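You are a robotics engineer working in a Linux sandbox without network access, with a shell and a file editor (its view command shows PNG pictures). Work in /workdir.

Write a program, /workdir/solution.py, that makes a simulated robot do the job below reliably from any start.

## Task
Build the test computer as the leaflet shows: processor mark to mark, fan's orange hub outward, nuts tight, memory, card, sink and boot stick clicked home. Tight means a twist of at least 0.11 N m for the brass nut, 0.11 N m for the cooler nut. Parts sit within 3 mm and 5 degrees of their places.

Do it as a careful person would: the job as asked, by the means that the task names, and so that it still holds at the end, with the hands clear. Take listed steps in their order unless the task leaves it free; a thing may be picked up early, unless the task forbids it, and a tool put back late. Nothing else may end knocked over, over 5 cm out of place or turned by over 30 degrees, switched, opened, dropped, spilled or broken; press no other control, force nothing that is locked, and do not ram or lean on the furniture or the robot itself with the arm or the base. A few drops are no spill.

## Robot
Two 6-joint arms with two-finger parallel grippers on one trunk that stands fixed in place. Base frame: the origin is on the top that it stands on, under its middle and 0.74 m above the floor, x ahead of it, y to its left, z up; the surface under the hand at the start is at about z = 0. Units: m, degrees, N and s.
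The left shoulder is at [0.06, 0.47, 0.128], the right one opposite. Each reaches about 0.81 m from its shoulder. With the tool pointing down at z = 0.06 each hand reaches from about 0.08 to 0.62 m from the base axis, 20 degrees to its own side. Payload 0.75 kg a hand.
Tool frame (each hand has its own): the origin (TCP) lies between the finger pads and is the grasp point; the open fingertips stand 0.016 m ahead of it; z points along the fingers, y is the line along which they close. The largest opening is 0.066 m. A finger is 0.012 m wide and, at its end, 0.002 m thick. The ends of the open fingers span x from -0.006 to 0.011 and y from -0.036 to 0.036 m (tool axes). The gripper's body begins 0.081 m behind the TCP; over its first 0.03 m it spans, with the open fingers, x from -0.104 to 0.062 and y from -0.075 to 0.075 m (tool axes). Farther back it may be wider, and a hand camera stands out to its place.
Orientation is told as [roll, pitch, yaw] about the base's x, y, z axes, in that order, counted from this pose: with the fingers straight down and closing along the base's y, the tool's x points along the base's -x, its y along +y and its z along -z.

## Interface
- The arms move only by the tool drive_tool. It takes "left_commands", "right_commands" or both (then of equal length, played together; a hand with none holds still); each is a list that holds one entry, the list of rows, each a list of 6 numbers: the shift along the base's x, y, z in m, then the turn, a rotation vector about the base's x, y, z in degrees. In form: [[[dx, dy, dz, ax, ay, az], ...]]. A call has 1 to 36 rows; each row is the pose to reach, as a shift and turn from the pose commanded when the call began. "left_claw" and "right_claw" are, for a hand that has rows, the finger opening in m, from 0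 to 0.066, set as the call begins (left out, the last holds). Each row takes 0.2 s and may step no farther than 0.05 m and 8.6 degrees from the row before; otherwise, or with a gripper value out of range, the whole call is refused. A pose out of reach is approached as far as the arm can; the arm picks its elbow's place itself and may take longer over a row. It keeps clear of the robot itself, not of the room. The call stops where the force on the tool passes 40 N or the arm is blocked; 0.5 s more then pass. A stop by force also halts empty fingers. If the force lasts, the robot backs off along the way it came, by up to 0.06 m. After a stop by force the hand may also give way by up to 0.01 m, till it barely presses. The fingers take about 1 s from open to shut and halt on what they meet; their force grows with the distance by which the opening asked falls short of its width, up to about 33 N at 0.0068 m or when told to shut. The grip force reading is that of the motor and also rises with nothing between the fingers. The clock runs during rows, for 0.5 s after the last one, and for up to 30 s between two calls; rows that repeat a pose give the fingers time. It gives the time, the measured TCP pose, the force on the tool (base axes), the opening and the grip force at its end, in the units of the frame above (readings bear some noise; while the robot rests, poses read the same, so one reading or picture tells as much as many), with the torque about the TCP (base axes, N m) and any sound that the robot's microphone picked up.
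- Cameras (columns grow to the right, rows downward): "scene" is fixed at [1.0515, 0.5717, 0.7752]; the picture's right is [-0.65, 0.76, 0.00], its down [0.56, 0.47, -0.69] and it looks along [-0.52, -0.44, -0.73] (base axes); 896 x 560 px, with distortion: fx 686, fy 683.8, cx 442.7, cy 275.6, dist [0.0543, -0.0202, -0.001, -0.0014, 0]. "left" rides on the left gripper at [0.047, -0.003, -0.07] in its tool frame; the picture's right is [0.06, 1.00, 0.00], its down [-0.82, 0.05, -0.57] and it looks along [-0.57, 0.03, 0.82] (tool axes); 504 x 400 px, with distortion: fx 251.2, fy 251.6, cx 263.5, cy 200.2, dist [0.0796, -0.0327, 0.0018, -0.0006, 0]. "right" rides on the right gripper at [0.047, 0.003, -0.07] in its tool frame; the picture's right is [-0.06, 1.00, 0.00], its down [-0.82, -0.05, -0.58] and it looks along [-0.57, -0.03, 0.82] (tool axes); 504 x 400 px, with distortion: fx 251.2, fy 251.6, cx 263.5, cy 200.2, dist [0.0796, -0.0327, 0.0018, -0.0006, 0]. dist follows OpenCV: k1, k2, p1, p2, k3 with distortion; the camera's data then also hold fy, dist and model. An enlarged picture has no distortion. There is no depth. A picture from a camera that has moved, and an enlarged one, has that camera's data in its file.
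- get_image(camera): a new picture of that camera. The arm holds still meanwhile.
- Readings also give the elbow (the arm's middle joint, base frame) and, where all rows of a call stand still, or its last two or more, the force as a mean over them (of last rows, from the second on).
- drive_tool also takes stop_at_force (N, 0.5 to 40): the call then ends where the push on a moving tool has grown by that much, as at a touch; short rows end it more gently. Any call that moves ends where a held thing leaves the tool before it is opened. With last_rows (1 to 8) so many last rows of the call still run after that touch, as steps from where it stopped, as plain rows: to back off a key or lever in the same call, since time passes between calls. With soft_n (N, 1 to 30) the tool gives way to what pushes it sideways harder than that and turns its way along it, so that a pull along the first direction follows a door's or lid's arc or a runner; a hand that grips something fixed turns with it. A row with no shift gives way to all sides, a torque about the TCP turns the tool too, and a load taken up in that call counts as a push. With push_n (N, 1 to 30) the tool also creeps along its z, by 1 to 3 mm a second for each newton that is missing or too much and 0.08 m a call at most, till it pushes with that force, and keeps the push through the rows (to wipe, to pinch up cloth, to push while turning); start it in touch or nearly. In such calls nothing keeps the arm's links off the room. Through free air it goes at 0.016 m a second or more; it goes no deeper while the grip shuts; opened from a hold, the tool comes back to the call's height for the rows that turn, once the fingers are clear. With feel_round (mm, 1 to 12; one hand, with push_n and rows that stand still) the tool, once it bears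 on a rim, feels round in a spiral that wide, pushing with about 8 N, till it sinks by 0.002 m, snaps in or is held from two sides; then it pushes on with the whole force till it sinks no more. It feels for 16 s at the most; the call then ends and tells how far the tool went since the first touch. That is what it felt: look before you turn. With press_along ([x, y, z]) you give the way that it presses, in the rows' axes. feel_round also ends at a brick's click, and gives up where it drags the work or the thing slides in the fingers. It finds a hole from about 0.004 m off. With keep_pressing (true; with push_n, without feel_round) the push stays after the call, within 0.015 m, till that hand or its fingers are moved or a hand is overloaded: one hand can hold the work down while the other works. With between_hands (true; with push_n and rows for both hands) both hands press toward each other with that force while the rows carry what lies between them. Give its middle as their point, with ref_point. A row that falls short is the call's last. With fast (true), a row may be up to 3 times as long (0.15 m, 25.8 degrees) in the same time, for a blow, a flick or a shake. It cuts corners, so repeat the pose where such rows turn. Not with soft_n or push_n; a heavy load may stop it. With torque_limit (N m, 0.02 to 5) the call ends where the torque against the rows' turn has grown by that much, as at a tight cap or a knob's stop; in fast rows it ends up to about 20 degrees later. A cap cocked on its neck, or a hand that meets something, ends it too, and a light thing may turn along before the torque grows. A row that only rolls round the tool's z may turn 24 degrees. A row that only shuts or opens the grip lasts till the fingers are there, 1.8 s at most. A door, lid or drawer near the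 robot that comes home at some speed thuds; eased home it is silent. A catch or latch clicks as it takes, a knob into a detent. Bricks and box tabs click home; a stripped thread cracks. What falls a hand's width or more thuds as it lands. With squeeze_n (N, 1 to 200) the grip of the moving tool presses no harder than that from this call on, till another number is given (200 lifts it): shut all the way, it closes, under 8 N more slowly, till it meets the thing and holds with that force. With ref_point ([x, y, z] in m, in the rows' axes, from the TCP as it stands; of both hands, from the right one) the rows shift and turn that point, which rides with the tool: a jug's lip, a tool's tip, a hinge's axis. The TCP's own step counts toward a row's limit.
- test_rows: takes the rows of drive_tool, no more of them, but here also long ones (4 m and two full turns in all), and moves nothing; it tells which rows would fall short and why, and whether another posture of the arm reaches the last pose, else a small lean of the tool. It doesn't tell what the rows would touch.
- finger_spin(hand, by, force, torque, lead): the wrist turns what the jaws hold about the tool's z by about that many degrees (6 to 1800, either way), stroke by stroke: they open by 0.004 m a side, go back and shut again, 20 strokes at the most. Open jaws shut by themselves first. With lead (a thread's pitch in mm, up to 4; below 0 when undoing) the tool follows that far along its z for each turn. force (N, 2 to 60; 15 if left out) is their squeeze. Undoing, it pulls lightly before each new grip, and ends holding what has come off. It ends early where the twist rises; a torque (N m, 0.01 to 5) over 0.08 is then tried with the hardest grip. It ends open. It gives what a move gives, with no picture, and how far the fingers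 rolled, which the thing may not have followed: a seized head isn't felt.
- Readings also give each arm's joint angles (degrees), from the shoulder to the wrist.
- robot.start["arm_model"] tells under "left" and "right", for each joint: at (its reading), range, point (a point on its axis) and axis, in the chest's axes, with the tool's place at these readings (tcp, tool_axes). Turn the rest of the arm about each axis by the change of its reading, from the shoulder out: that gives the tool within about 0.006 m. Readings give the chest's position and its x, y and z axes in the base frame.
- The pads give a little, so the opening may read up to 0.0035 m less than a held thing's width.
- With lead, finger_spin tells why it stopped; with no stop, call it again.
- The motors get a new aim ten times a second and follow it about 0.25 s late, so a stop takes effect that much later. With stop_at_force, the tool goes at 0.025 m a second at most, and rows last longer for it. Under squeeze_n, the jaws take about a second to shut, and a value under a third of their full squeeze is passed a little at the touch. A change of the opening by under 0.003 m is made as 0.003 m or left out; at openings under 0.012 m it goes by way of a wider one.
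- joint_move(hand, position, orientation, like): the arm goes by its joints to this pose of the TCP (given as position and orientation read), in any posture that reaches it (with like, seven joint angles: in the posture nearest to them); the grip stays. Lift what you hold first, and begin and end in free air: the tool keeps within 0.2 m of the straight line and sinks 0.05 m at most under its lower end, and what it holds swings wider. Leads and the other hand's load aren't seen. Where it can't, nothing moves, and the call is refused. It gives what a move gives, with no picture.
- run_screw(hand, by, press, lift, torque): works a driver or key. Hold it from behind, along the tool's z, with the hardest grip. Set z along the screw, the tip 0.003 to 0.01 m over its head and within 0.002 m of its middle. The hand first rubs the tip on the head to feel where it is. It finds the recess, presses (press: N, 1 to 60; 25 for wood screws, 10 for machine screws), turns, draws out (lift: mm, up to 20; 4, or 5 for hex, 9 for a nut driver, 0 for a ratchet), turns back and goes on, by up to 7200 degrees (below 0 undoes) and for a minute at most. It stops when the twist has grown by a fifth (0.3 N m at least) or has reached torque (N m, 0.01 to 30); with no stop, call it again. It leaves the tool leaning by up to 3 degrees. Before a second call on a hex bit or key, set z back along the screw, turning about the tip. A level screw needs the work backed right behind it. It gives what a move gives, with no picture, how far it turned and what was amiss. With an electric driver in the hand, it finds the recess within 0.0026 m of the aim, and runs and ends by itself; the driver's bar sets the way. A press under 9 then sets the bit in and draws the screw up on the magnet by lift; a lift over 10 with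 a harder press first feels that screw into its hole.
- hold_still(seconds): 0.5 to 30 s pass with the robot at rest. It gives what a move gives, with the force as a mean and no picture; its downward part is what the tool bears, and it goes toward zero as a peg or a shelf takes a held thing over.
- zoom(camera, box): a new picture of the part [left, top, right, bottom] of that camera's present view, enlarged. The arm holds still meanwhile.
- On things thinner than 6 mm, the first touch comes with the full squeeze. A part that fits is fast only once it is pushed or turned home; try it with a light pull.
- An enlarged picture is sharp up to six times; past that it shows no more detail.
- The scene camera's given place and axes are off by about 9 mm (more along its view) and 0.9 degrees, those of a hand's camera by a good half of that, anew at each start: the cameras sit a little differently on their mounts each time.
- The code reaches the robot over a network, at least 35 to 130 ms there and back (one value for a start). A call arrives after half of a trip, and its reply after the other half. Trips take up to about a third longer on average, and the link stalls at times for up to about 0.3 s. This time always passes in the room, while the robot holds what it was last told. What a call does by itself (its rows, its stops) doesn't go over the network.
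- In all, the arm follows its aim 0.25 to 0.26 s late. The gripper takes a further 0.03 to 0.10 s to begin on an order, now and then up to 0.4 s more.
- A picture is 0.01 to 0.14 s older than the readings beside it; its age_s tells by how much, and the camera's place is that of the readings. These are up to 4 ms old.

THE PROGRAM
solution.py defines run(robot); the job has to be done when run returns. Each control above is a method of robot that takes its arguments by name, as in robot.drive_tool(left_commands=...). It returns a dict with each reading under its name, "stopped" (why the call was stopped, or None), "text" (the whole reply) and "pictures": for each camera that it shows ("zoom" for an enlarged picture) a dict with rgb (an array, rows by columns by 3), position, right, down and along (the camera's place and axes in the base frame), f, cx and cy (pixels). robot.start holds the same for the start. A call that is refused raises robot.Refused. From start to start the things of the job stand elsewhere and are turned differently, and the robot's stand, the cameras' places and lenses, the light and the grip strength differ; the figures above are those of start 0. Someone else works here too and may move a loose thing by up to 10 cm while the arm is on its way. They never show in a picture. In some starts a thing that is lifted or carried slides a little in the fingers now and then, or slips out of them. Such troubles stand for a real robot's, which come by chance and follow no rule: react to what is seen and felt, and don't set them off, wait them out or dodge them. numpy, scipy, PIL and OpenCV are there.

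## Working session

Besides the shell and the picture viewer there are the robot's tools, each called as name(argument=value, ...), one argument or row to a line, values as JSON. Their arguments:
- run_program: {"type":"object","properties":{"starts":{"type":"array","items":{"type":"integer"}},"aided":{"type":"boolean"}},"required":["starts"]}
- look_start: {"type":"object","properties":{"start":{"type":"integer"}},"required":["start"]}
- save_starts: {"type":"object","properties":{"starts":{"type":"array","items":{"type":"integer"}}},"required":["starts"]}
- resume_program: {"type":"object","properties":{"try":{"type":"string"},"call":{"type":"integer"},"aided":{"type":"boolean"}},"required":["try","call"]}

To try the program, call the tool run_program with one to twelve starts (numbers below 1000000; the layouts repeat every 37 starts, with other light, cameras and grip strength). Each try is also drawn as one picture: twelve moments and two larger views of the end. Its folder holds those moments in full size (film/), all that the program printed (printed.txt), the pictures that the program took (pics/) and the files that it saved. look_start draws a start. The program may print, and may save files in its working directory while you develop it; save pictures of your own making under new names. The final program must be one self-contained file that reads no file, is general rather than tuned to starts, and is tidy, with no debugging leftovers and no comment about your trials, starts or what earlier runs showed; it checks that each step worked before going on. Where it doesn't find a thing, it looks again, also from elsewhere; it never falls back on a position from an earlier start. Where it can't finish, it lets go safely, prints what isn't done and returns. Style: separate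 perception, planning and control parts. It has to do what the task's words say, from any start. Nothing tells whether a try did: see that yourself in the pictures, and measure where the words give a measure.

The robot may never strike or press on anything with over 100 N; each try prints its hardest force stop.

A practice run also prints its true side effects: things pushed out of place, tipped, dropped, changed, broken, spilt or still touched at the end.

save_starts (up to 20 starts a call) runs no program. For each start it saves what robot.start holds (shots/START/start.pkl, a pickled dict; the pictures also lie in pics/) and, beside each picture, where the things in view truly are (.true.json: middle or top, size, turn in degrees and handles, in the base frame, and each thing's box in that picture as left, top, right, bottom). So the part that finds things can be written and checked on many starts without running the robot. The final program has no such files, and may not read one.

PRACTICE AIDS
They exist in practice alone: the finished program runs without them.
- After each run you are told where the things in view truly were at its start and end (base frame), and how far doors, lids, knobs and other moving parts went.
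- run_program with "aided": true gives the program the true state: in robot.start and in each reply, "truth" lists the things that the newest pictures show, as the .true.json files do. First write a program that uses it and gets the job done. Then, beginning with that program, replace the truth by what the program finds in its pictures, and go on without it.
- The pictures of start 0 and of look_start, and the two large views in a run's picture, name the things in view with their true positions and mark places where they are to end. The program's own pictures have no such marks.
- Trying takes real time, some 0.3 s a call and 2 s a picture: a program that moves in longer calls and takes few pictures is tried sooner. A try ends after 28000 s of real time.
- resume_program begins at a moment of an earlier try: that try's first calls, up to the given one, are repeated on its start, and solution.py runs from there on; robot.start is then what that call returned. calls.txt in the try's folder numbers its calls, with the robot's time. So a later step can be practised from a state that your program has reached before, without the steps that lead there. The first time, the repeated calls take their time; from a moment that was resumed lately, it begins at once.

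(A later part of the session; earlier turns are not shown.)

run_program(
  starts=[111,113,114,115,116,117,118,119,120,121,123,124],
)

```text
start 111: the program ran to its end; ended at 498 s after 348 calls; force stops 0; side effects: none; picture: runs/014_start111/film.png
truly, at the start (base frame, m): test frame middle [0.5, 0.04, 0.074], turned 90.0 degrees; main board middle [0.567, -0.28, 0.035], turned 90.0 degrees; coin cell middle [0.647, 0.452, 0.014], turned 90.0 degrees; test processor middle [0.583, 0.275, 0.014], turned 90.0 degrees; contact frame middle [0.507, 0.28, 0.015], turned 90.0 degrees; tower cooler middle [0.41, 0.415, 0.058], turned 90.0 degrees; cooler fan middle [0.282, 0.313, 0.04], turned -158.0 degrees; slim drive middle [0.51, 0.34, 0.054], turned 90.0 degrees; slim drive middle [0.51, 0.38, 0.054], turned 90.0 degrees; brass nut middle [0.645, 0.262, 0.011], turned 90.0 degrees; brass nut middle [0.645, 0.299, 0.011], turned 90.0 degrees; chipset sink middle [0.59, 0.34, 0.013], turned 90.0 degrees; cooler nut middle [0.645, 0.373, 0.011], turned 90.0 degrees; cooler nut middle [0.645, 0.41, 0.011], turned 90.0 degrees; memory stick middle [0.545, 0.421, 0.024], turned 90.0 degrees; memory stick middle [0.545, 0.459, 0.024], turned 90.0 degrees
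truly, at the end (base frame, m): test frame middle [0.464, 0.027, 0.074], turned 92.0 degrees; main board middle [0.466, -0.015, 0.041], turned 92.0 degrees; coin cell middle [0.327, 0.505, 0.002], turned 92.0 degrees; test processor middle [0.486, -0.014, 0.031], turned 92.0 degrees; contact frame middle [0.486, -0.014, 0.029], turned 92.0 degrees; tower cooler middle [0.485, -0.015, 0.087], turned 92.0 degrees; cooler fan middle [0.338, 0.335, 0.022], turned -180.0 degrees; slim drive middle [0.51, 0.34, 0.054], turned 90.0 degrees; slim drive middle [0.51, 0.38, 0.054], turned 90.0 degrees; brass nut middle [0.645, 0.262, 0.011], turned 90.0 degrees; brass nut middle [0.645, 0.299, 0.011], turned 90.0 degrees; chipset sink middle [0.543, 0.033, 0.036], turned -88.0 degrees; cooler nut middle [0.645, 0.373, 0.011], turned 90.0 degrees; cooler nut middle [0.645, 0.41, 0.011], turned 90.0 degrees; memory stick middle [0.545, 0.421, 0.024], turned 90.0 degrees; memory stick middle [0.545, 0.459, 0.024], turned 90.0 degrees
coin cell: it slipped out of the left hand
coin cell: the fingers missed the coin cell
coin cell: the fingers missed the coin cell
coin cell: no way to bring the coin cell to its place
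coin cell: no way to bring the coin cell to its place
coin cell: no way to bring the coin cell to its place
3 Trouble('giving up on the coin cell')
Not done: brass nut on the board, brass nut on the board, coin cell, chipset sink, processor, contact frame, tower cooler, cooler nut, cooler nut, fan, memory stick, memory stick, video card, brass nut on the post, boot stick, slim drive, slim drive
fan: it slipped out of the left hand
fan: no way to bring the fan to its place
fan: no way to bring the fan to its place
fan: no way to bring the fan to its place
fan: no way to bring the fan to its place
fan: no way to bring the fan to its place
10 Trouble('giving up on the fan')
Not done: brass nut on the board, brass nut on the board, coin cell, cooler nut, cooler nut, fan, memory stick, memory stick, video card, brass nut on the post, boot stick, slim drive, slim drive
Not done: brass nut on the board, brass nut on the board, coin cell, cooler nut, cooler nut, fan, memory stick, memory stick, video card, brass nut on the post, boot stick, slim drive, slim drive

start 113: the program ran to its end; ended at 728 s after 297 calls; force stops 0; side effects: none; picture: runs/014_start113/film.png
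truly, at the start (base frame, m): test frame middle [0.4, 0.04, 0.074], turned 90.0 degrees; main board middle [0.467, -0.28, 0.035], turned 90.0 degrees; coin cell middle [0.547, 0.452, 0.014], turned 90.0 degrees; test processor middle [0.483, 0.275, 0.014], turned 90.0 degrees; contact frame middle [0.407, 0.28, 0.015], turned 90.0 degrees; tower cooler middle [0.31, 0.415, 0.058], turned 90.0 degrees; cooler fan middle [0.208, 0.301, 0.04], turned -110.0 degrees; slim drive middle [0.41, 0.34, 0.054], turned 90.0 degrees; slim drive middle [0.41, 0.38, 0.054], turned 90.0 degrees; brass nut middle [0.584, 0.329, 0.007], turned -36.0 degrees; brass nut middle [0.545, 0.299, 0.011], turned 90.0 degrees; chipset sink middle [0.51, 0.342, 0.013], turned -87.0 degrees; cooler nut middle [0.545, 0.373, 0.011], turned 90.0 degrees; cooler nut middle [0.587, 0.397, 0.007], turned -74.0 degrees; memory stick middle [0.445, 0.421, 0.024], turned 90.0 degrees; memory stick middle [0.445, 0.459, 0.024], turned 90.0 degrees
truly, at the end (base frame, m): test frame middle [0.4, 0.04, 0.074], turned 90.0 degrees; main board middle [0.401, -0.001, 0.041], turned 90.0 degrees; coin cell middle [0.547, 0.452, 0.014], turned 90.0 degrees; test processor middle [0.482, 0.275, 0.014], turned 90.0 degrees; contact frame middle [0.406, 0.28, 0.015], turned 90.0 degrees; tower cooler middle [0.309, 0.415, 0.058], turned 90.0 degrees; cooler fan middle [0.208, 0.301, 0.04], turned -110.0 degrees; slim drive middle [0.409, 0.34, 0.054], turned 90.0 degrees; slim drive middle [0.409, 0.38, 0.054], turned 90.0 degrees; brass nut middle [0.334, 0.129, 0.146], turned -83.0 degrees; brass nut middle [0.482, 0.098, 0.032], turned 65.0 degrees; chipset sink middle [0.509, 0.342, 0.013], turned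 -87.0 degrees; cooler nut middle [0.544, 0.373, 0.011], turned 90.0 degrees; cooler nut middle [0.587, 0.397, 0.007], turned -74.0 degrees; memory stick middle [0.444, 0.421, 0.024], turned 90.0 degrees; memory stick middle [0.444, 0.459, 0.024], turned 90.0 degrees
Not done: coin cell, chipset sink, processor, contact frame, tower cooler, cooler nut, cooler nut, fan, memory stick, memory stick, video card, boot stick, slim drive, slim drive

start 114: the program ran to its end; ended at 630 s after 407 calls; force stops 0; side effects: none; picture: runs/014_start114/film.png
truly, at the start (base frame, m): test frame middle [0.45, -0.06, 0.074], turned 90.0 degrees; main board middle [0.517, -0.38, 0.035], turned 90.0 degrees; coin cell middle [0.597, 0.352, 0.014], turned 90.0 degrees; test processor middle [0.533, 0.175, 0.014], turned 90.0 degrees; contact frame middle [0.457, 0.18, 0.015], turned 90.0 degrees; tower cooler middle [0.35, 0.273, 0.058], turned -106.0 degrees; cooler fan middle [0.36, 0.175, 0.044], turned 90.0 degrees; slim drive middle [0.46, 0.24, 0.054], turned 90.0 degrees; slim drive middle [0.46, 0.28, 0.054], turned 90.0 degrees; brass nut middle [0.595, 0.162, 0.011], turned 90.0 degrees; brass nut middle [0.604, 0.394, 0.007], turned 137.0 degrees; chipset sink middle [0.54, 0.24, 0.013], turned 90.0 degrees; cooler nut middle [0.595, 0.273, 0.011], turned 90.0 degrees; cooler nut middle [0.341, 0.373, 0.011], turned -49.0 degrees; memory stick middle [0.495, 0.321, 0.024], turned 90.0 degrees; memory stick middle [0.495, 0.359, 0.024], turned 90.0 degrees
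truly, at the end (base frame, m): test frame middle [0.414, -0.043, 0.074], turned 90.0 degrees; main board middle [0.415, -0.085, 0.041], turned 90.0 degrees; coin cell middle [0.498, -0.09, 0.037], turned -90.0 degrees; test processor middle [0.434, -0.085, 0.031], turned 90.0 degrees; contact frame middle [0.396, 0.019, 0.045], turned 87.0 degrees; tower cooler middle [0.436, -0.084, 0.087], turned 90.0 degrees; cooler fan middle [0.361, 0.175, 0.044], turned 90.0 degrees; slim drive middle [0.46, 0.24, 0.054], turned 90.0 degrees; slim drive middle [0.46, 0.28, 0.054], turned 90.0 degrees; brass nut middle [0.595, 0.162, 0.011], turned 90.0 degrees; brass nut middle [0.604, 0.394, 0.007], turned 137.0 degrees; chipset sink middle [0.494, -0.039, 0.036], turned -89.0 degrees; cooler nut middle [0.595, 0.273, 0.011], turned 90.0 degrees; cooler nut middle [0.341, 0.373, 0.011], turned -49.0 degrees; memory stick middle [0.495, 0.321, 0.024], turned 90.0 degrees; memory stick middle [0.495, 0.359, 0.024], turned 90.0 degrees
contact frame: the contact frame isn't where it was
contact frame: the contact frame isn't where it was
contact frame: no way to bring the contact frame to its place
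contact frame: no way to bring the contact frame to its place
contact frame: no way to bring the contact frame to its place
contact frame: no way to bring the contact frame to its place
6 Trouble('giving up on the contact frame')
Not done: brass nut on the board, brass nut on the board, contact frame, tower cooler, cooler nut, cooler nut, fan, memory stick, memory stick, video card, brass nut on the post, boot stick, slim drive, slim drive
fan: it slipped out of the left hand
fan: the fingers missed the fan
fan: no way to bring the fan to its place
fan: no way to bring the fan to its place
fan: no way to bring the fan to its place
fan: no way to bring the fan to its place
10 Trouble('giving up on the fan')
Not done: brass nut on the board, brass nut on the board, contact frame, cooler nut, cooler nut, fan, memory stick, memory stick, video card, brass nut on the post, boot stick, slim drive, slim drive
Not done: brass nut on the board, brass nut on the board, contact frame, cooler nut, cooler nut, fan, memory stick, memory stick, video card, brass nut on the post, boot stick, slim drive, slim drive

start 115: the program ran to its end; ended at 717 s after 426 calls; force stops 0; side effects: none; picture: runs/014_start115/film.png
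truly, at the start (base frame, m): test frame middle [0.45, -0.06, 0.074], turned 90.0 degrees; main board middle [0.517, -0.38, 0.035], turned 90.0 degrees; coin cell middle [0.597, 0.352, 0.014], turned 90.0 degrees; test processor middle [0.533, 0.175, 0.014], turned 90.0 degrees; contact frame middle [0.457, 0.18, 0.015], turned 90.0 degrees; tower cooler middle [0.36, 0.315, 0.058], turned 90.0 degrees; cooler fan middle [0.36, 0.175, 0.044], turned 90.0 degrees; slim drive middle [0.46, 0.24, 0.054], turned 90.0 degrees; slim drive middle [0.46, 0.28, 0.054], turned 90.0 degrees; brass nut middle [0.595, 0.162, 0.011], turned 90.0 degrees; brass nut middle [0.595, 0.199, 0.011], turned 90.0 degrees; chipset sink middle [0.54, 0.24, 0.013], turned 90.0 degrees; cooler nut middle [0.597, 0.244, 0.011], turned -149.0 degrees; cooler nut middle [0.595, 0.31, 0.011], turned 90.0 degrees; memory stick middle [0.495, 0.321, 0.024], turned 90.0 degrees; memory stick middle [0.495, 0.359, 0.024], turned 90.0 degrees
truly, at the end (base frame, m): test frame middle [0.421, -0.045, 0.074], turned 90.0 degrees; main board middle [0.42, -0.087, 0.041], turned 90.0 degrees; coin cell middle [0.597, 0.352, 0.014], turned 90.0 degrees; test processor middle [0.533, 0.175, 0.014], turned 90.0 degrees; contact frame middle [0.457, 0.18, 0.015], turned 90.0 degrees; tower cooler middle [0.441, -0.086, 0.086], turned 90.0 degrees; cooler fan middle [0.36, 0.175, 0.044], turned 90.0 degrees; slim drive middle [0.46, 0.24, 0.054], turned 90.0 degrees; slim drive middle [0.46, 0.28, 0.054], turned 90.0 degrees; brass nut middle [0.595, 0.162, 0.011], turned 90.0 degrees; brass nut middle [0.595, 0.199, 0.011], turned 90.0 degrees; chipset sink middle [0.54, 0.24, 0.013], turned 90.0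 degrees; cooler nut middle [0.441, -0.035, 0.05], turned -40.0 degrees; cooler nut middle [0.44, -0.139, 0.05], turned -30.0 degrees; memory stick middle [0.495, 0.321, 0.024], turned 90.0 degrees; memory stick middle [0.495, 0.359, 0.024], turned 90.0 degrees
Not done: brass nut on the board, brass nut on the board, coin cell, chipset sink, processor, contact frame, fan, memory stick, memory stick, video card, brass nut on the post, boot stick, slim drive, slim drive

start 116: the program ran to its end; ended at 510 s after 442 calls; force stops 0; side effects: none; picture: runs/014_start116/film.png
truly, at the start (base frame, m): test frame middle [0.45, -0.06, 0.074], turned 90.0 degrees; main board middle [0.517, -0.38, 0.035], turned 90.0 degrees; coin cell middle [0.597, 0.352, 0.014], turned 90.0 degrees; test processor middle [0.533, 0.175, 0.014], turned 90.0 degrees; contact frame middle [0.457, 0.18, 0.015], turned 90.0 degrees; tower cooler middle [0.36, 0.315, 0.058], turned 90.0 degrees; cooler fan middle [0.207, 0.217, 0.04], turned -56.0 degrees; slim drive middle [0.46, 0.24, 0.054], turned 90.0 degrees; slim drive middle [0.46, 0.28, 0.054], turned 90.0 degrees; brass nut middle [0.595, 0.162, 0.011], turned 90.0 degrees; brass nut middle [0.595, 0.199, 0.011], turned 90.0 degrees; chipset sink middle [0.54, 0.24, 0.013], turned 90.0 degrees; cooler nut middle [0.595, 0.273, 0.011], turned 90.0 degrees; cooler nut middle [0.595, 0.31, 0.011], turned 90.0 degrees; memory stick middle [0.495, 0.321, 0.024], turned 90.0 degrees; memory stick middle [0.495, 0.359, 0.024], turned 90.0 degrees
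truly, at the end (base frame, m): test frame middle [0.412, -0.041, 0.074], turned 90.0 degrees; main board middle [0.413, -0.083, 0.041], turned 90.0 degrees; coin cell middle [0.597, 0.352, 0.014], turned 90.0 degrees; test processor middle [0.533, 0.175, 0.014], turned 90.0 degrees; contact frame middle [0.457, 0.18, 0.015], turned 90.0 degrees; tower cooler middle [0.36, 0.315, 0.058], turned 90.0 degrees; cooler fan middle [0.207, 0.217, 0.04], turned -56.0 degrees; slim drive middle [0.467, 0.074, 0.066], turned 90.0 degrees; slim drive middle [0.467, 0.103, 0.066], turned 90.0 degrees; brass nut middle [0.595, 0.162, 0.011], turned 90.0 degrees; brass nut middle [0.595, 0.199, 0.011], turned 90.0 degrees; chipset sink middle [0.54, 0.24, 0.013], turned 90.0 degrees; cooler nut middle [0.595, 0.273, 0.011], turned 90.0 degrees; cooler nut middle [0.595, 0.31, 0.011], turned 90.0 degrees; memory stick middle [0.434, -0.169, 0.048], turned 90.0 degrees; memory stick middle [0.434, -0.187, 0.048], turned 90.0 degrees
slim drive: the slim drive isn't home
Not done: brass nut on the board, brass nut on the board, coin cell, chipset sink, processor, contact frame, tower cooler, cooler nut, cooler nut, fan, brass nut on the post

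start 117: the program ran to its end; ended at 37 s after 29 calls; force stops 0; side effects: none; picture: runs/014_start117/film.png
truly, at the start (base frame, m): test frame middle [0.497, -0.02, 0.074], turned 91.0 degrees; main board middle [0.568, -0.339, 0.035], turned 91.0 degrees; coin cell middle [0.639, 0.394, 0.014], turned 91.0 degrees; test processor middle [0.577, 0.216, 0.014], turned 91.0 degrees; contact frame middle [0.501, 0.22, 0.015], turned 91.0 degrees; tower cooler middle [0.402, 0.354, 0.058], turned 91.0 degrees; cooler fan middle [0.404, 0.214, 0.044], turned 91.0 degrees; slim drive middle [0.503, 0.28, 0.054], turned 91.0 degrees; slim drive middle [0.503, 0.32, 0.054], turned 91.0 degrees; brass nut middle [0.678, 0.334, 0.007], turned -174.0 degrees; brass nut middle [0.639, 0.241, 0.011], turned 91.0 degrees; chipset sink middle [0.583, 0.281, 0.013], turned 91.0 degrees; cooler nut middle [0.638, 0.315, 0.011], turned 91.0 degrees; cooler nut middle [0.638, 0.352, 0.011], turned 91.0 degrees; memory stick middle [0.537, 0.361, 0.024], turned 91.0 degrees; memory stick middle [0.537, 0.399, 0.024], turned 91.0 degrees
truly, at the end (base frame, m): test frame middle [0.497, -0.02, 0.074], turned 91.0 degrees; main board middle [0.568, -0.339, 0.035], turned 91.0 degrees; coin cell middle [0.639, 0.394, 0.014], turned 91.0 degrees; test processor middle [0.577, 0.216, 0.014], turned 91.0 degrees; contact frame middle [0.501, 0.22, 0.015], turned 91.0 degrees; tower cooler middle [0.402, 0.354, 0.058], turned 91.0 degrees; cooler fan middle [0.404, 0.214, 0.044], turned 91.0 degrees; slim drive middle [0.503, 0.28, 0.054], turned 91.0 degrees; slim drive middle [0.503, 0.32, 0.054], turned 91.0 degrees; brass nut middle [0.678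, 0.334, 0.007], turned -174.0 degrees; brass nut middle [0.639, 0.241, 0.011], turned 91.0 degrees; chipset sink middle [0.583, 0.281, 0.013], turned 91.0 degrees; cooler nut middle [0.638, 0.315, 0.011], turned 91.0 degrees; cooler nut middle [0.638, 0.352, 0.011], turned 91.0 degrees; memory stick middle [0.537, 0.361, 0.024], turned 91.0 degrees; memory stick middle [0.537, 0.399, 0.024], turned 91.0 degrees
survey Trouble('no room for the hand')

start 118: the program ran to its end; ended at 713 s after 467 calls; force stops 2, the hardest at 43 N; side effects: none; picture: runs/014_start118/film.png
truly, at the start (base frame, m): test frame middle [0.5, -0.01, 0.074], turned 90.0 degrees; main board middle [0.567, -0.33, 0.035], turned 90.0 degrees; coin cell middle [0.647, 0.402, 0.014], turned 90.0 degrees; test processor middle [0.583, 0.225, 0.014], turned 90.0 degrees; contact frame middle [0.507, 0.23, 0.015], turned 90.0 degrees; tower cooler middle [0.41, 0.365, 0.058], turned 90.0 degrees; cooler fan middle [0.41, 0.225, 0.044], turned 90.0 degrees; slim drive middle [0.51, 0.29, 0.054], turned 90.0 degrees; slim drive middle [0.51, 0.33, 0.054], turned 90.0 degrees; brass nut middle [0.645, 0.212, 0.011], turned 90.0 degrees; brass nut middle [0.685, 0.315, 0.007], turned -140.0 degrees; chipset sink middle [0.59, 0.29, 0.013], turned 90.0 degrees; cooler nut middle [0.632, 0.293, 0.011], turned -9.0 degrees; cooler nut middle [0.634, 0.34, 0.011], turned -105.0 degrees; memory stick middle [0.545, 0.371, 0.024], turned 90.0 degrees; memory stick middle [0.545, 0.409, 0.024], turned 90.0 degrees
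truly, at the end (base frame, m): test frame middle [0.466, -0.018, 0.074], turned 89.0 degrees; main board middle [0.52, -0.226, 0.036], turned -90.0 degrees; coin cell middle [0.647, 0.402, 0.014], turned 90.0 degrees; test processor middle [0.583, 0.225, 0.014], turned 90.0 degrees; contact frame middle [0.507, 0.23, 0.015], turned 90.0 degrees; tower cooler middle [0.41, 0.365, 0.058], turned 90.0 degrees; cooler fan middle [0.41, 0.225, 0.044], turned 90.0 degrees; slim drive middle [0.26, 0.506, 0.05], turned -178.0 degrees; slim drive middle [0.524, 0.126, 0.066], turned 89.0 degrees; brass nut middle [0.645, 0.212, 0.011], turned 90.0 degrees; brass nut middle [0.685, 0.315, 0.007], turned -140.0 degrees; chipset sink middle [0.59, 0.29, 0.013], turned 90.0 degrees; cooler nut middle [0.632, 0.293, 0.011], turned -9.0 degrees; cooler nut middle [0.634, 0.34, 0.011], turned -105.0 degrees; memory stick middle [0.483, -0.089, 0.034], turned -91.0 degrees; memory stick middle [0.545, 0.409, 0.024], turned 90.0 degrees
bring the memory stick to its place
memory stick: no way to bring the memory stick to its place
memory stick: no way to bring the memory stick to its place
12 Trouble('giving up on the memory stick')
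Not done: brass nut on the board, brass nut on the board, coin cell, chipset sink, processor, contact frame, tower cooler, cooler nut, cooler nut, fan, memory stick, memory stick, video card, brass nut on the post, boot stick, slim drive, slim drive
video card: the place for the video card isn't seen
video card: the place for the video card isn't seen
video card: the place for the video card isn't seen
video card: the place for the video card isn't seen
video card: the place for the video card isn't seen
video card: the place for the video card isn't seen
13 Trouble('giving up on the video card')
Not done: brass nut on the board, brass nut on the board, coin cell, chipset sink, processor, contact frame, tower cooler, cooler nut, cooler nut, fan, memory stick, memory stick, video card, brass nut on the post, boot stick, slim drive, slim drive
boot stick: the place for the boot stick isn't seen
boot stick: the place for the boot stick isn't seen
boot stick: the place for the boot stick isn't seen
boot stick: the place for the boot stick isn't seen
boot stick: the place for the boot stick isn't seen
boot stick: the place for the boot stick isn't seen
15 Trouble('giving up on the boot stick')
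Not done: brass nut on the board, brass nut on the board, coin cell, chipset sink, processor, contact frame, tower cooler, cooler nut, cooler nut, fan, memory stick, memory stick, video card, brass nut on the post, boot stick, slim drive, slim drive
slim drive: the place for the slim drive isn't seen
slim drive: the place for the slim drive isn't seen
slim drive: the place for the slim drive isn't seen
slim drive: the place for the slim drive isn't seen
slim drive: the place for the slim drive isn't seen
slim drive: the place for the slim drive isn't seen
16 Trouble('giving up on the slim drive')
Not done: brass nut on the board, brass nut on the board, coin cell, chipset sink, processor, contact frame, tower cooler, cooler nut, cooler nut, fan, memory stick, memory stick, video card, brass nut on the post, boot stick, slim drive, slim drive
Not done: brass nut on the board, brass nut on the board, coin cell, chipset sink, processor, contact frame, tower cooler, cooler nut, cooler nut, fan, memory stick, memory stick, video card, brass nut on the post, boot stick, slim drive

start 119: the program ran to its end; ended at 742 s after 431 calls; force stops 0; side effects: none; picture: runs/014_start119/film.png
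truly, at the start (base frame, m): test frame middle [0.45, 0.04, 0.074], turned 90.0 degrees; main board middle [0.517, -0.28, 0.035], turned 90.0 degrees; coin cell middle [0.597, 0.452, 0.014], turned 90.0 degrees; test processor middle [0.533, 0.275, 0.014], turned 90.0 degrees; contact frame middle [0.457, 0.28, 0.015], turned 90.0 degrees; tower cooler middle [0.36, 0.415, 0.058], turned 90.0 degrees; cooler fan middle [0.196, 0.311, 0.04], turned -44.0 degrees; slim drive middle [0.46, 0.34, 0.054], turned 90.0 degrees; slim drive middle [0.46, 0.38, 0.054], turned 90.0 degrees; brass nut middle [0.524, 0.547, 0.007], turned 76.0 degrees; brass nut middle [0.595, 0.299, 0.011], turned 90.0 degrees; chipset sink middle [0.378, 0.323, 0.013], turned -168.0 degrees; cooler nut middle [0.635, 0.459, 0.007], turned -64.0 degrees; cooler nut middle [0.595, 0.41, 0.011], turned 90.0 degrees; memory stick middle [0.495, 0.421, 0.024], turned 90.0 degrees; memory stick middle [0.495, 0.459, 0.024], turned 90.0 degrees
truly, at the end (base frame, m): test frame middle [0.41, 0.028, 0.074], turned 91.0 degrees; main board middle [0.411, -0.014, 0.041], turned 91.0 degrees; coin cell middle [0.597, 0.452, 0.014], turned 90.0 degrees; test processor middle [0.533, 0.275, 0.014], turned 90.0 degrees; contact frame middle [0.457, 0.28, 0.015], turned 90.0 degrees; tower cooler middle [0.432, -0.013, 0.086], turned 91.0 degrees; cooler fan middle [0.196, 0.311, 0.04], turned -44.0 degrees; slim drive middle [0.46, 0.34, 0.054], turned 90.0 degrees; slim drive middle [0.46, 0.38, 0.054], turned 90.0 degrees; brass nut middle [0.524, 0.547, 0.007], turned 76.0 degrees; brass nut middle [0.595, 0.299, 0.011], turned 90.0 degrees; chipset sink middle [0.378, 0.323, 0.013], turned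 -168.0 degrees; cooler nut middle [0.432, -0.066, 0.05], turned 167.0 degrees; cooler nut middle [0.431, 0.038, 0.05], turned -136.0 degrees; memory stick middle [0.495, 0.421, 0.024], turned 90.0 degrees; memory stick middle [0.495, 0.459, 0.024], turned 90.0 degrees
Not done: brass nut on the board, brass nut on the board, coin cell, chipset sink, processor, contact frame, fan, memory stick, memory stick, video card, brass nut on the post, boot stick, slim drive, slim drive

start 120: the program ran to its end; ended at 467 s after 338 calls; force stops 0; side effects: none; picture: runs/014_start120/film.png
truly, at the start (base frame, m): test frame middle [0.451, -0.051, 0.074], turned 89.0 degrees; main board middle [0.514, -0.372, 0.035], turned 89.0 degrees; coin cell middle [0.603, 0.359, 0.014], turned 89.0 degrees; test processor middle [0.536, 0.183, 0.014], turned 89.0 degrees; contact frame middle [0.46, 0.188, 0.015], turned 89.0 degrees; tower cooler middle [0.365, 0.324, 0.058], turned 89.0 degrees; cooler fan middle [0.363, 0.185, 0.044], turned 89.0 degrees; slim drive middle [0.464, 0.248, 0.054], turned 89.0 degrees; slim drive middle [0.465, 0.288, 0.054], turned 89.0 degrees; brass nut middle [0.633, 0.132, 0.007], turned -7.0 degrees; brass nut middle [0.599, 0.206, 0.011], turned 89.0 degrees; chipset sink middle [0.544, 0.248, 0.013], turned 89.0 degrees; cooler nut middle [0.6, 0.28, 0.011], turned 89.0 degrees; cooler nut middle [0.6, 0.317, 0.011], turned 89.0 degrees; memory stick middle [0.5, 0.329, 0.024], turned 89.0 degrees; memory stick middle [0.5, 0.367, 0.024], turned 89.0 degrees
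truly, at the end (base frame, m): test frame middle [0.411, -0.032, 0.074], turned 90.0 degrees; main board middle [0.411, -0.074, 0.041], turned 90.0 degrees; coin cell middle [0.494, -0.079, 0.037], turned -90.0 degrees; test processor middle [0.432, -0.074, 0.031], turned 90.0 degrees; contact frame middle [0.431, -0.075, 0.029], turned 90.0 degrees; tower cooler middle [0.432, -0.075, 0.087], turned 90.0 degrees; cooler fan middle [0.432, -0.107, 0.1], turned 90.0 degrees; slim drive middle [0.464, 0.248, 0.054], turned 89.0 degrees; slim drive middle [0.465, 0.289, 0.054], turned 89.0 degrees; brass nut middle [0.633, 0.132, 0.007], turned -7.0 degrees; brass nut middle [0.599, 0.206, 0.011], turned 89.0 degrees; chipset sink middle [0.491, -0.03, 0.036], turned 90.0 degrees; cooler nut middle [0.6, 0.28, 0.011], turned 89.0 degrees; cooler nut middle [0.6, 0.317, 0.011], turned 89.0 degrees; memory stick middle [0.5, 0.329, 0.024], turned 89.0 degrees; memory stick middle [0.501, 0.367, 0.024], turned 89.0 degrees
Not done: brass nut on the board, brass nut on the board, cooler nut, cooler nut, memory stick, memory stick, video card, brass nut on the post, boot stick, slim drive, slim drive

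start 121: the program ran to its end; ended at 626 s after 428 calls; force stops 0; side effects: none; picture: runs/014_start121/film.png
truly, at the start (base frame, m): test frame middle [0.4, -0.06, 0.074], turned 90.0 degrees; main board middle [0.467, -0.38, 0.035], turned 90.0 degrees; coin cell middle [0.547, 0.352, 0.014], turned 90.0 degrees; test processor middle [0.483, 0.175, 0.014], turned 90.0 degrees; contact frame middle [0.407, 0.18, 0.015], turned 90.0 degrees; tower cooler middle [0.31, 0.315, 0.058], turned 90.0 degrees; cooler fan middle [0.31, 0.175, 0.044], turned 90.0 degrees; slim drive middle [0.41, 0.24, 0.054], turned 90.0 degrees; slim drive middle [0.41, 0.28, 0.054], turned 90.0 degrees; brass nut middle [0.545, 0.162, 0.011], turned 90.0 degrees; brass nut middle [0.545, 0.199, 0.011], turned 90.0 degrees; chipset sink middle [0.49, 0.24, 0.013], turned 90.0 degrees; cooler nut middle [0.53, 0.277, 0.011], turned 94.0 degrees; cooler nut middle [0.545, 0.31, 0.011], turned 90.0 degrees; memory stick middle [0.445, 0.321, 0.024], turned 90.0 degrees; memory stick middle [0.445, 0.359, 0.024], turned 90.0 degrees
truly, at the end (base frame, m): test frame middle [0.4, -0.06, 0.074], turned 90.0 degrees; main board middle [0.401, -0.102, 0.041], turned 90.0 degrees; coin cell middle [0.547, 0.352, 0.014], turned 90.0 degrees; test processor middle [0.483, 0.175, 0.014], turned 90.0 degrees; contact frame middle [0.407, 0.18, 0.015], turned 90.0 degrees; tower cooler middle [0.31, 0.315, 0.058], turned 90.0 degrees; cooler fan middle [0.31, 0.175, 0.044], turned 90.0 degrees; slim drive middle [0.455, 0.055, 0.066], turned 90.0 degrees; slim drive middle [0.455, 0.085, 0.066], turned 90.0 degrees; brass nut middle [0.545, 0.162, 0.011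], turned 90.0 degrees; brass nut middle [0.545, 0.199, 0.011], turned 90.0 degrees; chipset sink middle [0.49, 0.24, 0.013], turned 90.0 degrees; cooler nut middle [0.53, 0.277, 0.011], turned 94.0 degrees; cooler nut middle [0.545, 0.31, 0.011], turned 90.0 degrees; memory stick middle [0.422, -0.188, 0.048], turned 90.0 degrees; memory stick middle [0.422, -0.206, 0.048], turned 90.0 degrees
video card: the video card isn't seen in its place
video card: the fingers missed the video card
video card: the video card isn't where it was
video card: no way to bring the video card to its place
video card: no way to bring the video card to its place
video card: no way to bring the video card to its place
13 Trouble('giving up on the video card')
Not done: brass nut on the board, brass nut on the board, coin cell, chipset sink, processor, contact frame, tower cooler, cooler nut, cooler nut, fan, video card, brass nut on the post, boot stick, slim drive, slim drive
boot stick: the boot stick isn't home
boot stick: the fingers missed the boot stick
boot stick: no way to bring the boot stick to its place
boot stick: no way to bring the boot stick to its place
boot stick: no way to bring the boot stick to its place
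boot stick: no way to bring the boot stick to its place
15 Trouble('giving up on the boot stick')
Not done: brass nut on the board, brass nut on the board, coin cell, chipset sink, processor, contact frame, tower cooler, cooler nut, cooler nut, fan, video card, brass nut on the post, boot stick, slim drive, slim drive
Not done: brass nut on the board, brass nut on the board, coin cell, chipset sink, processor, contact frame, tower cooler, cooler nut, cooler nut, fan, video card, brass nut on the post, boot stick

start 123: the program ran to its end; ended at 1039 s after 599 calls; force stops 0; side effects: none; picture: runs/014_start123/film.png
truly, at the start (base frame, m): test frame middle [0.5, 0.04, 0.074], turned 90.0 degrees; main board middle [0.567, -0.28, 0.035], turned 90.0 degrees; coin cell middle [0.647, 0.452, 0.014], turned 90.0 degrees; test processor middle [0.583, 0.275, 0.014], turned 90.0 degrees; contact frame middle [0.507, 0.28, 0.015], turned 90.0 degrees; tower cooler middle [0.41, 0.415, 0.058], turned 90.0 degrees; cooler fan middle [0.41, 0.275, 0.044], turned 90.0 degrees; slim drive middle [0.51, 0.34, 0.054], turned 90.0 degrees; slim drive middle [0.51, 0.38, 0.054], turned 90.0 degrees; brass nut middle [0.645, 0.262, 0.011], turned 90.0 degrees; brass nut middle [0.645, 0.299, 0.011], turned 90.0 degrees; chipset sink middle [0.59, 0.34, 0.013], turned 90.0 degrees; cooler nut middle [0.632, 0.51, 0.007], turned -66.0 degrees; cooler nut middle [0.645, 0.41, 0.011], turned 90.0 degrees; memory stick middle [0.545, 0.421, 0.024], turned 90.0 degrees; memory stick middle [0.545, 0.459, 0.024], turned 90.0 degrees
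truly, at the end (base frame, m): test frame middle [0.466, 0.025, 0.074], turned 92.0 degrees; main board middle [0.467, -0.017, 0.041], turned 91.0 degrees; coin cell middle [0.647, 0.452, 0.014], turned 90.0 degrees; test processor middle [0.583, 0.275, 0.014], turned 90.0 degrees; contact frame middle [0.507, 0.28, 0.015], turned 90.0 degrees; tower cooler middle [0.487, -0.016, 0.086], turned 90.0 degrees; cooler fan middle [0.41, 0.275, 0.044], turned 90.0 degrees; slim drive middle [0.51, 0.34, 0.054], turned 90.0 degrees; slim drive middle [0.51, 0.38, 0.054], turned 90.0 degrees; brass nut middle [0.645, 0.262, 0.011], turned 90.0 degrees; brass nut middle [0.645, 0.299, 0.011], turned 90.0 degrees; chipset sink middle [0.59, 0.34, 0.013], turned 90.0 degrees; cooler nut middle [0.486, 0.036, 0.05], turned 100.0 degrees; cooler nut middle [0.488, -0.068, 0.05], turned -32.0 degrees; memory stick middle [0.545, 0.421, 0.024], turned 90.0 degrees; memory stick middle [0.545, 0.459, 0.024], turned 90.0 degrees
Not done: brass nut on the board, brass nut on the board, coin cell, chipset sink, processor, contact frame, fan, memory stick, memory stick, video card, brass nut on the post, boot stick, slim drive, slim drive

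start 124: the program ran to its end; ended at 727 s after 362 calls; force stops 0; side effects: none; picture: runs/014_start124/film.png
truly, at the start (base frame, m): test frame middle [0.45, -0.06, 0.074], turned 90.0 degrees; main board middle [0.517, -0.38, 0.035], turned 90.0 degrees; coin cell middle [0.597, 0.352, 0.014], turned 90.0 degrees; test processor middle [0.533, 0.175, 0.014], turned 90.0 degrees; contact frame middle [0.457, 0.18, 0.015], turned 90.0 degrees; tower cooler middle [0.353, 0.36, 0.058], turned 179.0 degrees; cooler fan middle [0.36, 0.175, 0.044], turned 90.0 degrees; slim drive middle [0.46, 0.24, 0.054], turned 90.0 degrees; slim drive middle [0.46, 0.28, 0.054], turned 90.0 degrees; brass nut middle [0.595, 0.162, 0.011], turned 90.0 degrees; brass nut middle [0.595, 0.199, 0.011], turned 90.0 degrees; chipset sink middle [0.54, 0.24, 0.013], turned 90.0 degrees; cooler nut middle [0.635, 0.324, 0.007], turned -69.0 degrees; cooler nut middle [0.581, 0.232, 0.011], turned -63.0 degrees; memory stick middle [0.495, 0.321, 0.024], turned 90.0 degrees; memory stick middle [0.495, 0.359, 0.024], turned 90.0 degrees
truly, at the end (base frame, m): test frame middle [0.415, -0.044, 0.074], turned 90.0 degrees; main board middle [0.416, -0.086, 0.041], turned 90.0 degrees; coin cell middle [0.597, 0.352, 0.014], turned 90.0 degrees; test processor middle [0.533, 0.175, 0.014], turned 90.0 degrees; contact frame middle [0.457, 0.18, 0.015], turned 90.0 degrees; tower cooler middle [0.353, 0.36, 0.058], turned 179.0 degrees; cooler fan middle [0.36, 0.175, 0.044], turned 90.0 degrees; slim drive middle [0.46, 0.24, 0.054], turned 90.0 degrees; slim drive middle [0.46, 0.28, 0.054], turned 90.0 degrees; brass nut middle [0.349, 0.045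, 0.146], turned 15.0 degrees; brass nut middle [0.606, 0.195, 0.012], turned -11.0 degrees; chipset sink middle [0.54, 0.24, 0.013], turned 90.0 degrees; cooler nut middle [0.635, 0.324, 0.007], turned -69.0 degrees; cooler nut middle [0.581, 0.232, 0.011], turned -63.0 degrees; memory stick middle [0.495, 0.321, 0.024], turned 90.0 degrees; memory stick middle [0.495, 0.359, 0.024], turned 90.0 degrees
brass nut on the board: the fingers missed the brass nut
brass nut on the board: the brass nut isn't found
brass nut on the board: no way to bring the brass nut to its place
brass nut on the board: no way to bring the brass nut to its place
brass nut on the board: no way to bring the brass nut to its place
brass nut on the board: no way to bring the brass nut to its place
2 Trouble('giving up on the brass nut on the board')
Not done: brass nut on the board, coin cell, chipset sink, processor, contact frame, tower cooler, cooler nut, cooler nut, fan, memory stick, memory stick, video card, brass nut on the post, boot stick, slim drive, slim drive
Not done: brass nut on the board, coin cell, chipset sink, processor, contact frame, tower cooler, cooler nut, cooler nut, fan, memory stick, memory stick, video card, boot stick, slim drive, slim drive
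```

```bash
cd /workdir; wc src/*.py; ls runs | tail -30
```

```text
   231   1072   9477 src/a_geometry.py
   218   1657  11621 src/b_models.py
   123    754   5963 src/b_parts.py
   489   3053  25830 src/c_vision.py
    77    490   3968 src/d_kinematics.py
   233   1083   9963 src/e_estimate.py
   147    982   8863 src/f_eyes.py
   472   2961  23734 src/g_planning.py
   214   1228  10813 src/h_control.py
   392   2272  20538 src/i_skills.py
   200    944   9675 src/j_job.py
  2796  16496 140445 total
008_start7
009_start0
009_start7
010_start0
010_start1
010_start12
010_start3
010_start5
010_start9
011_start2
012_start113
012_start2
012_start39
012_start76
013_start2
013_start39
013_start76
013_start8
014_start111
014_start113
014_start114
014_start115
014_start116
014_start117
014_start118
014_start119
014_start120
014_start121
014_start123
014_start124
```

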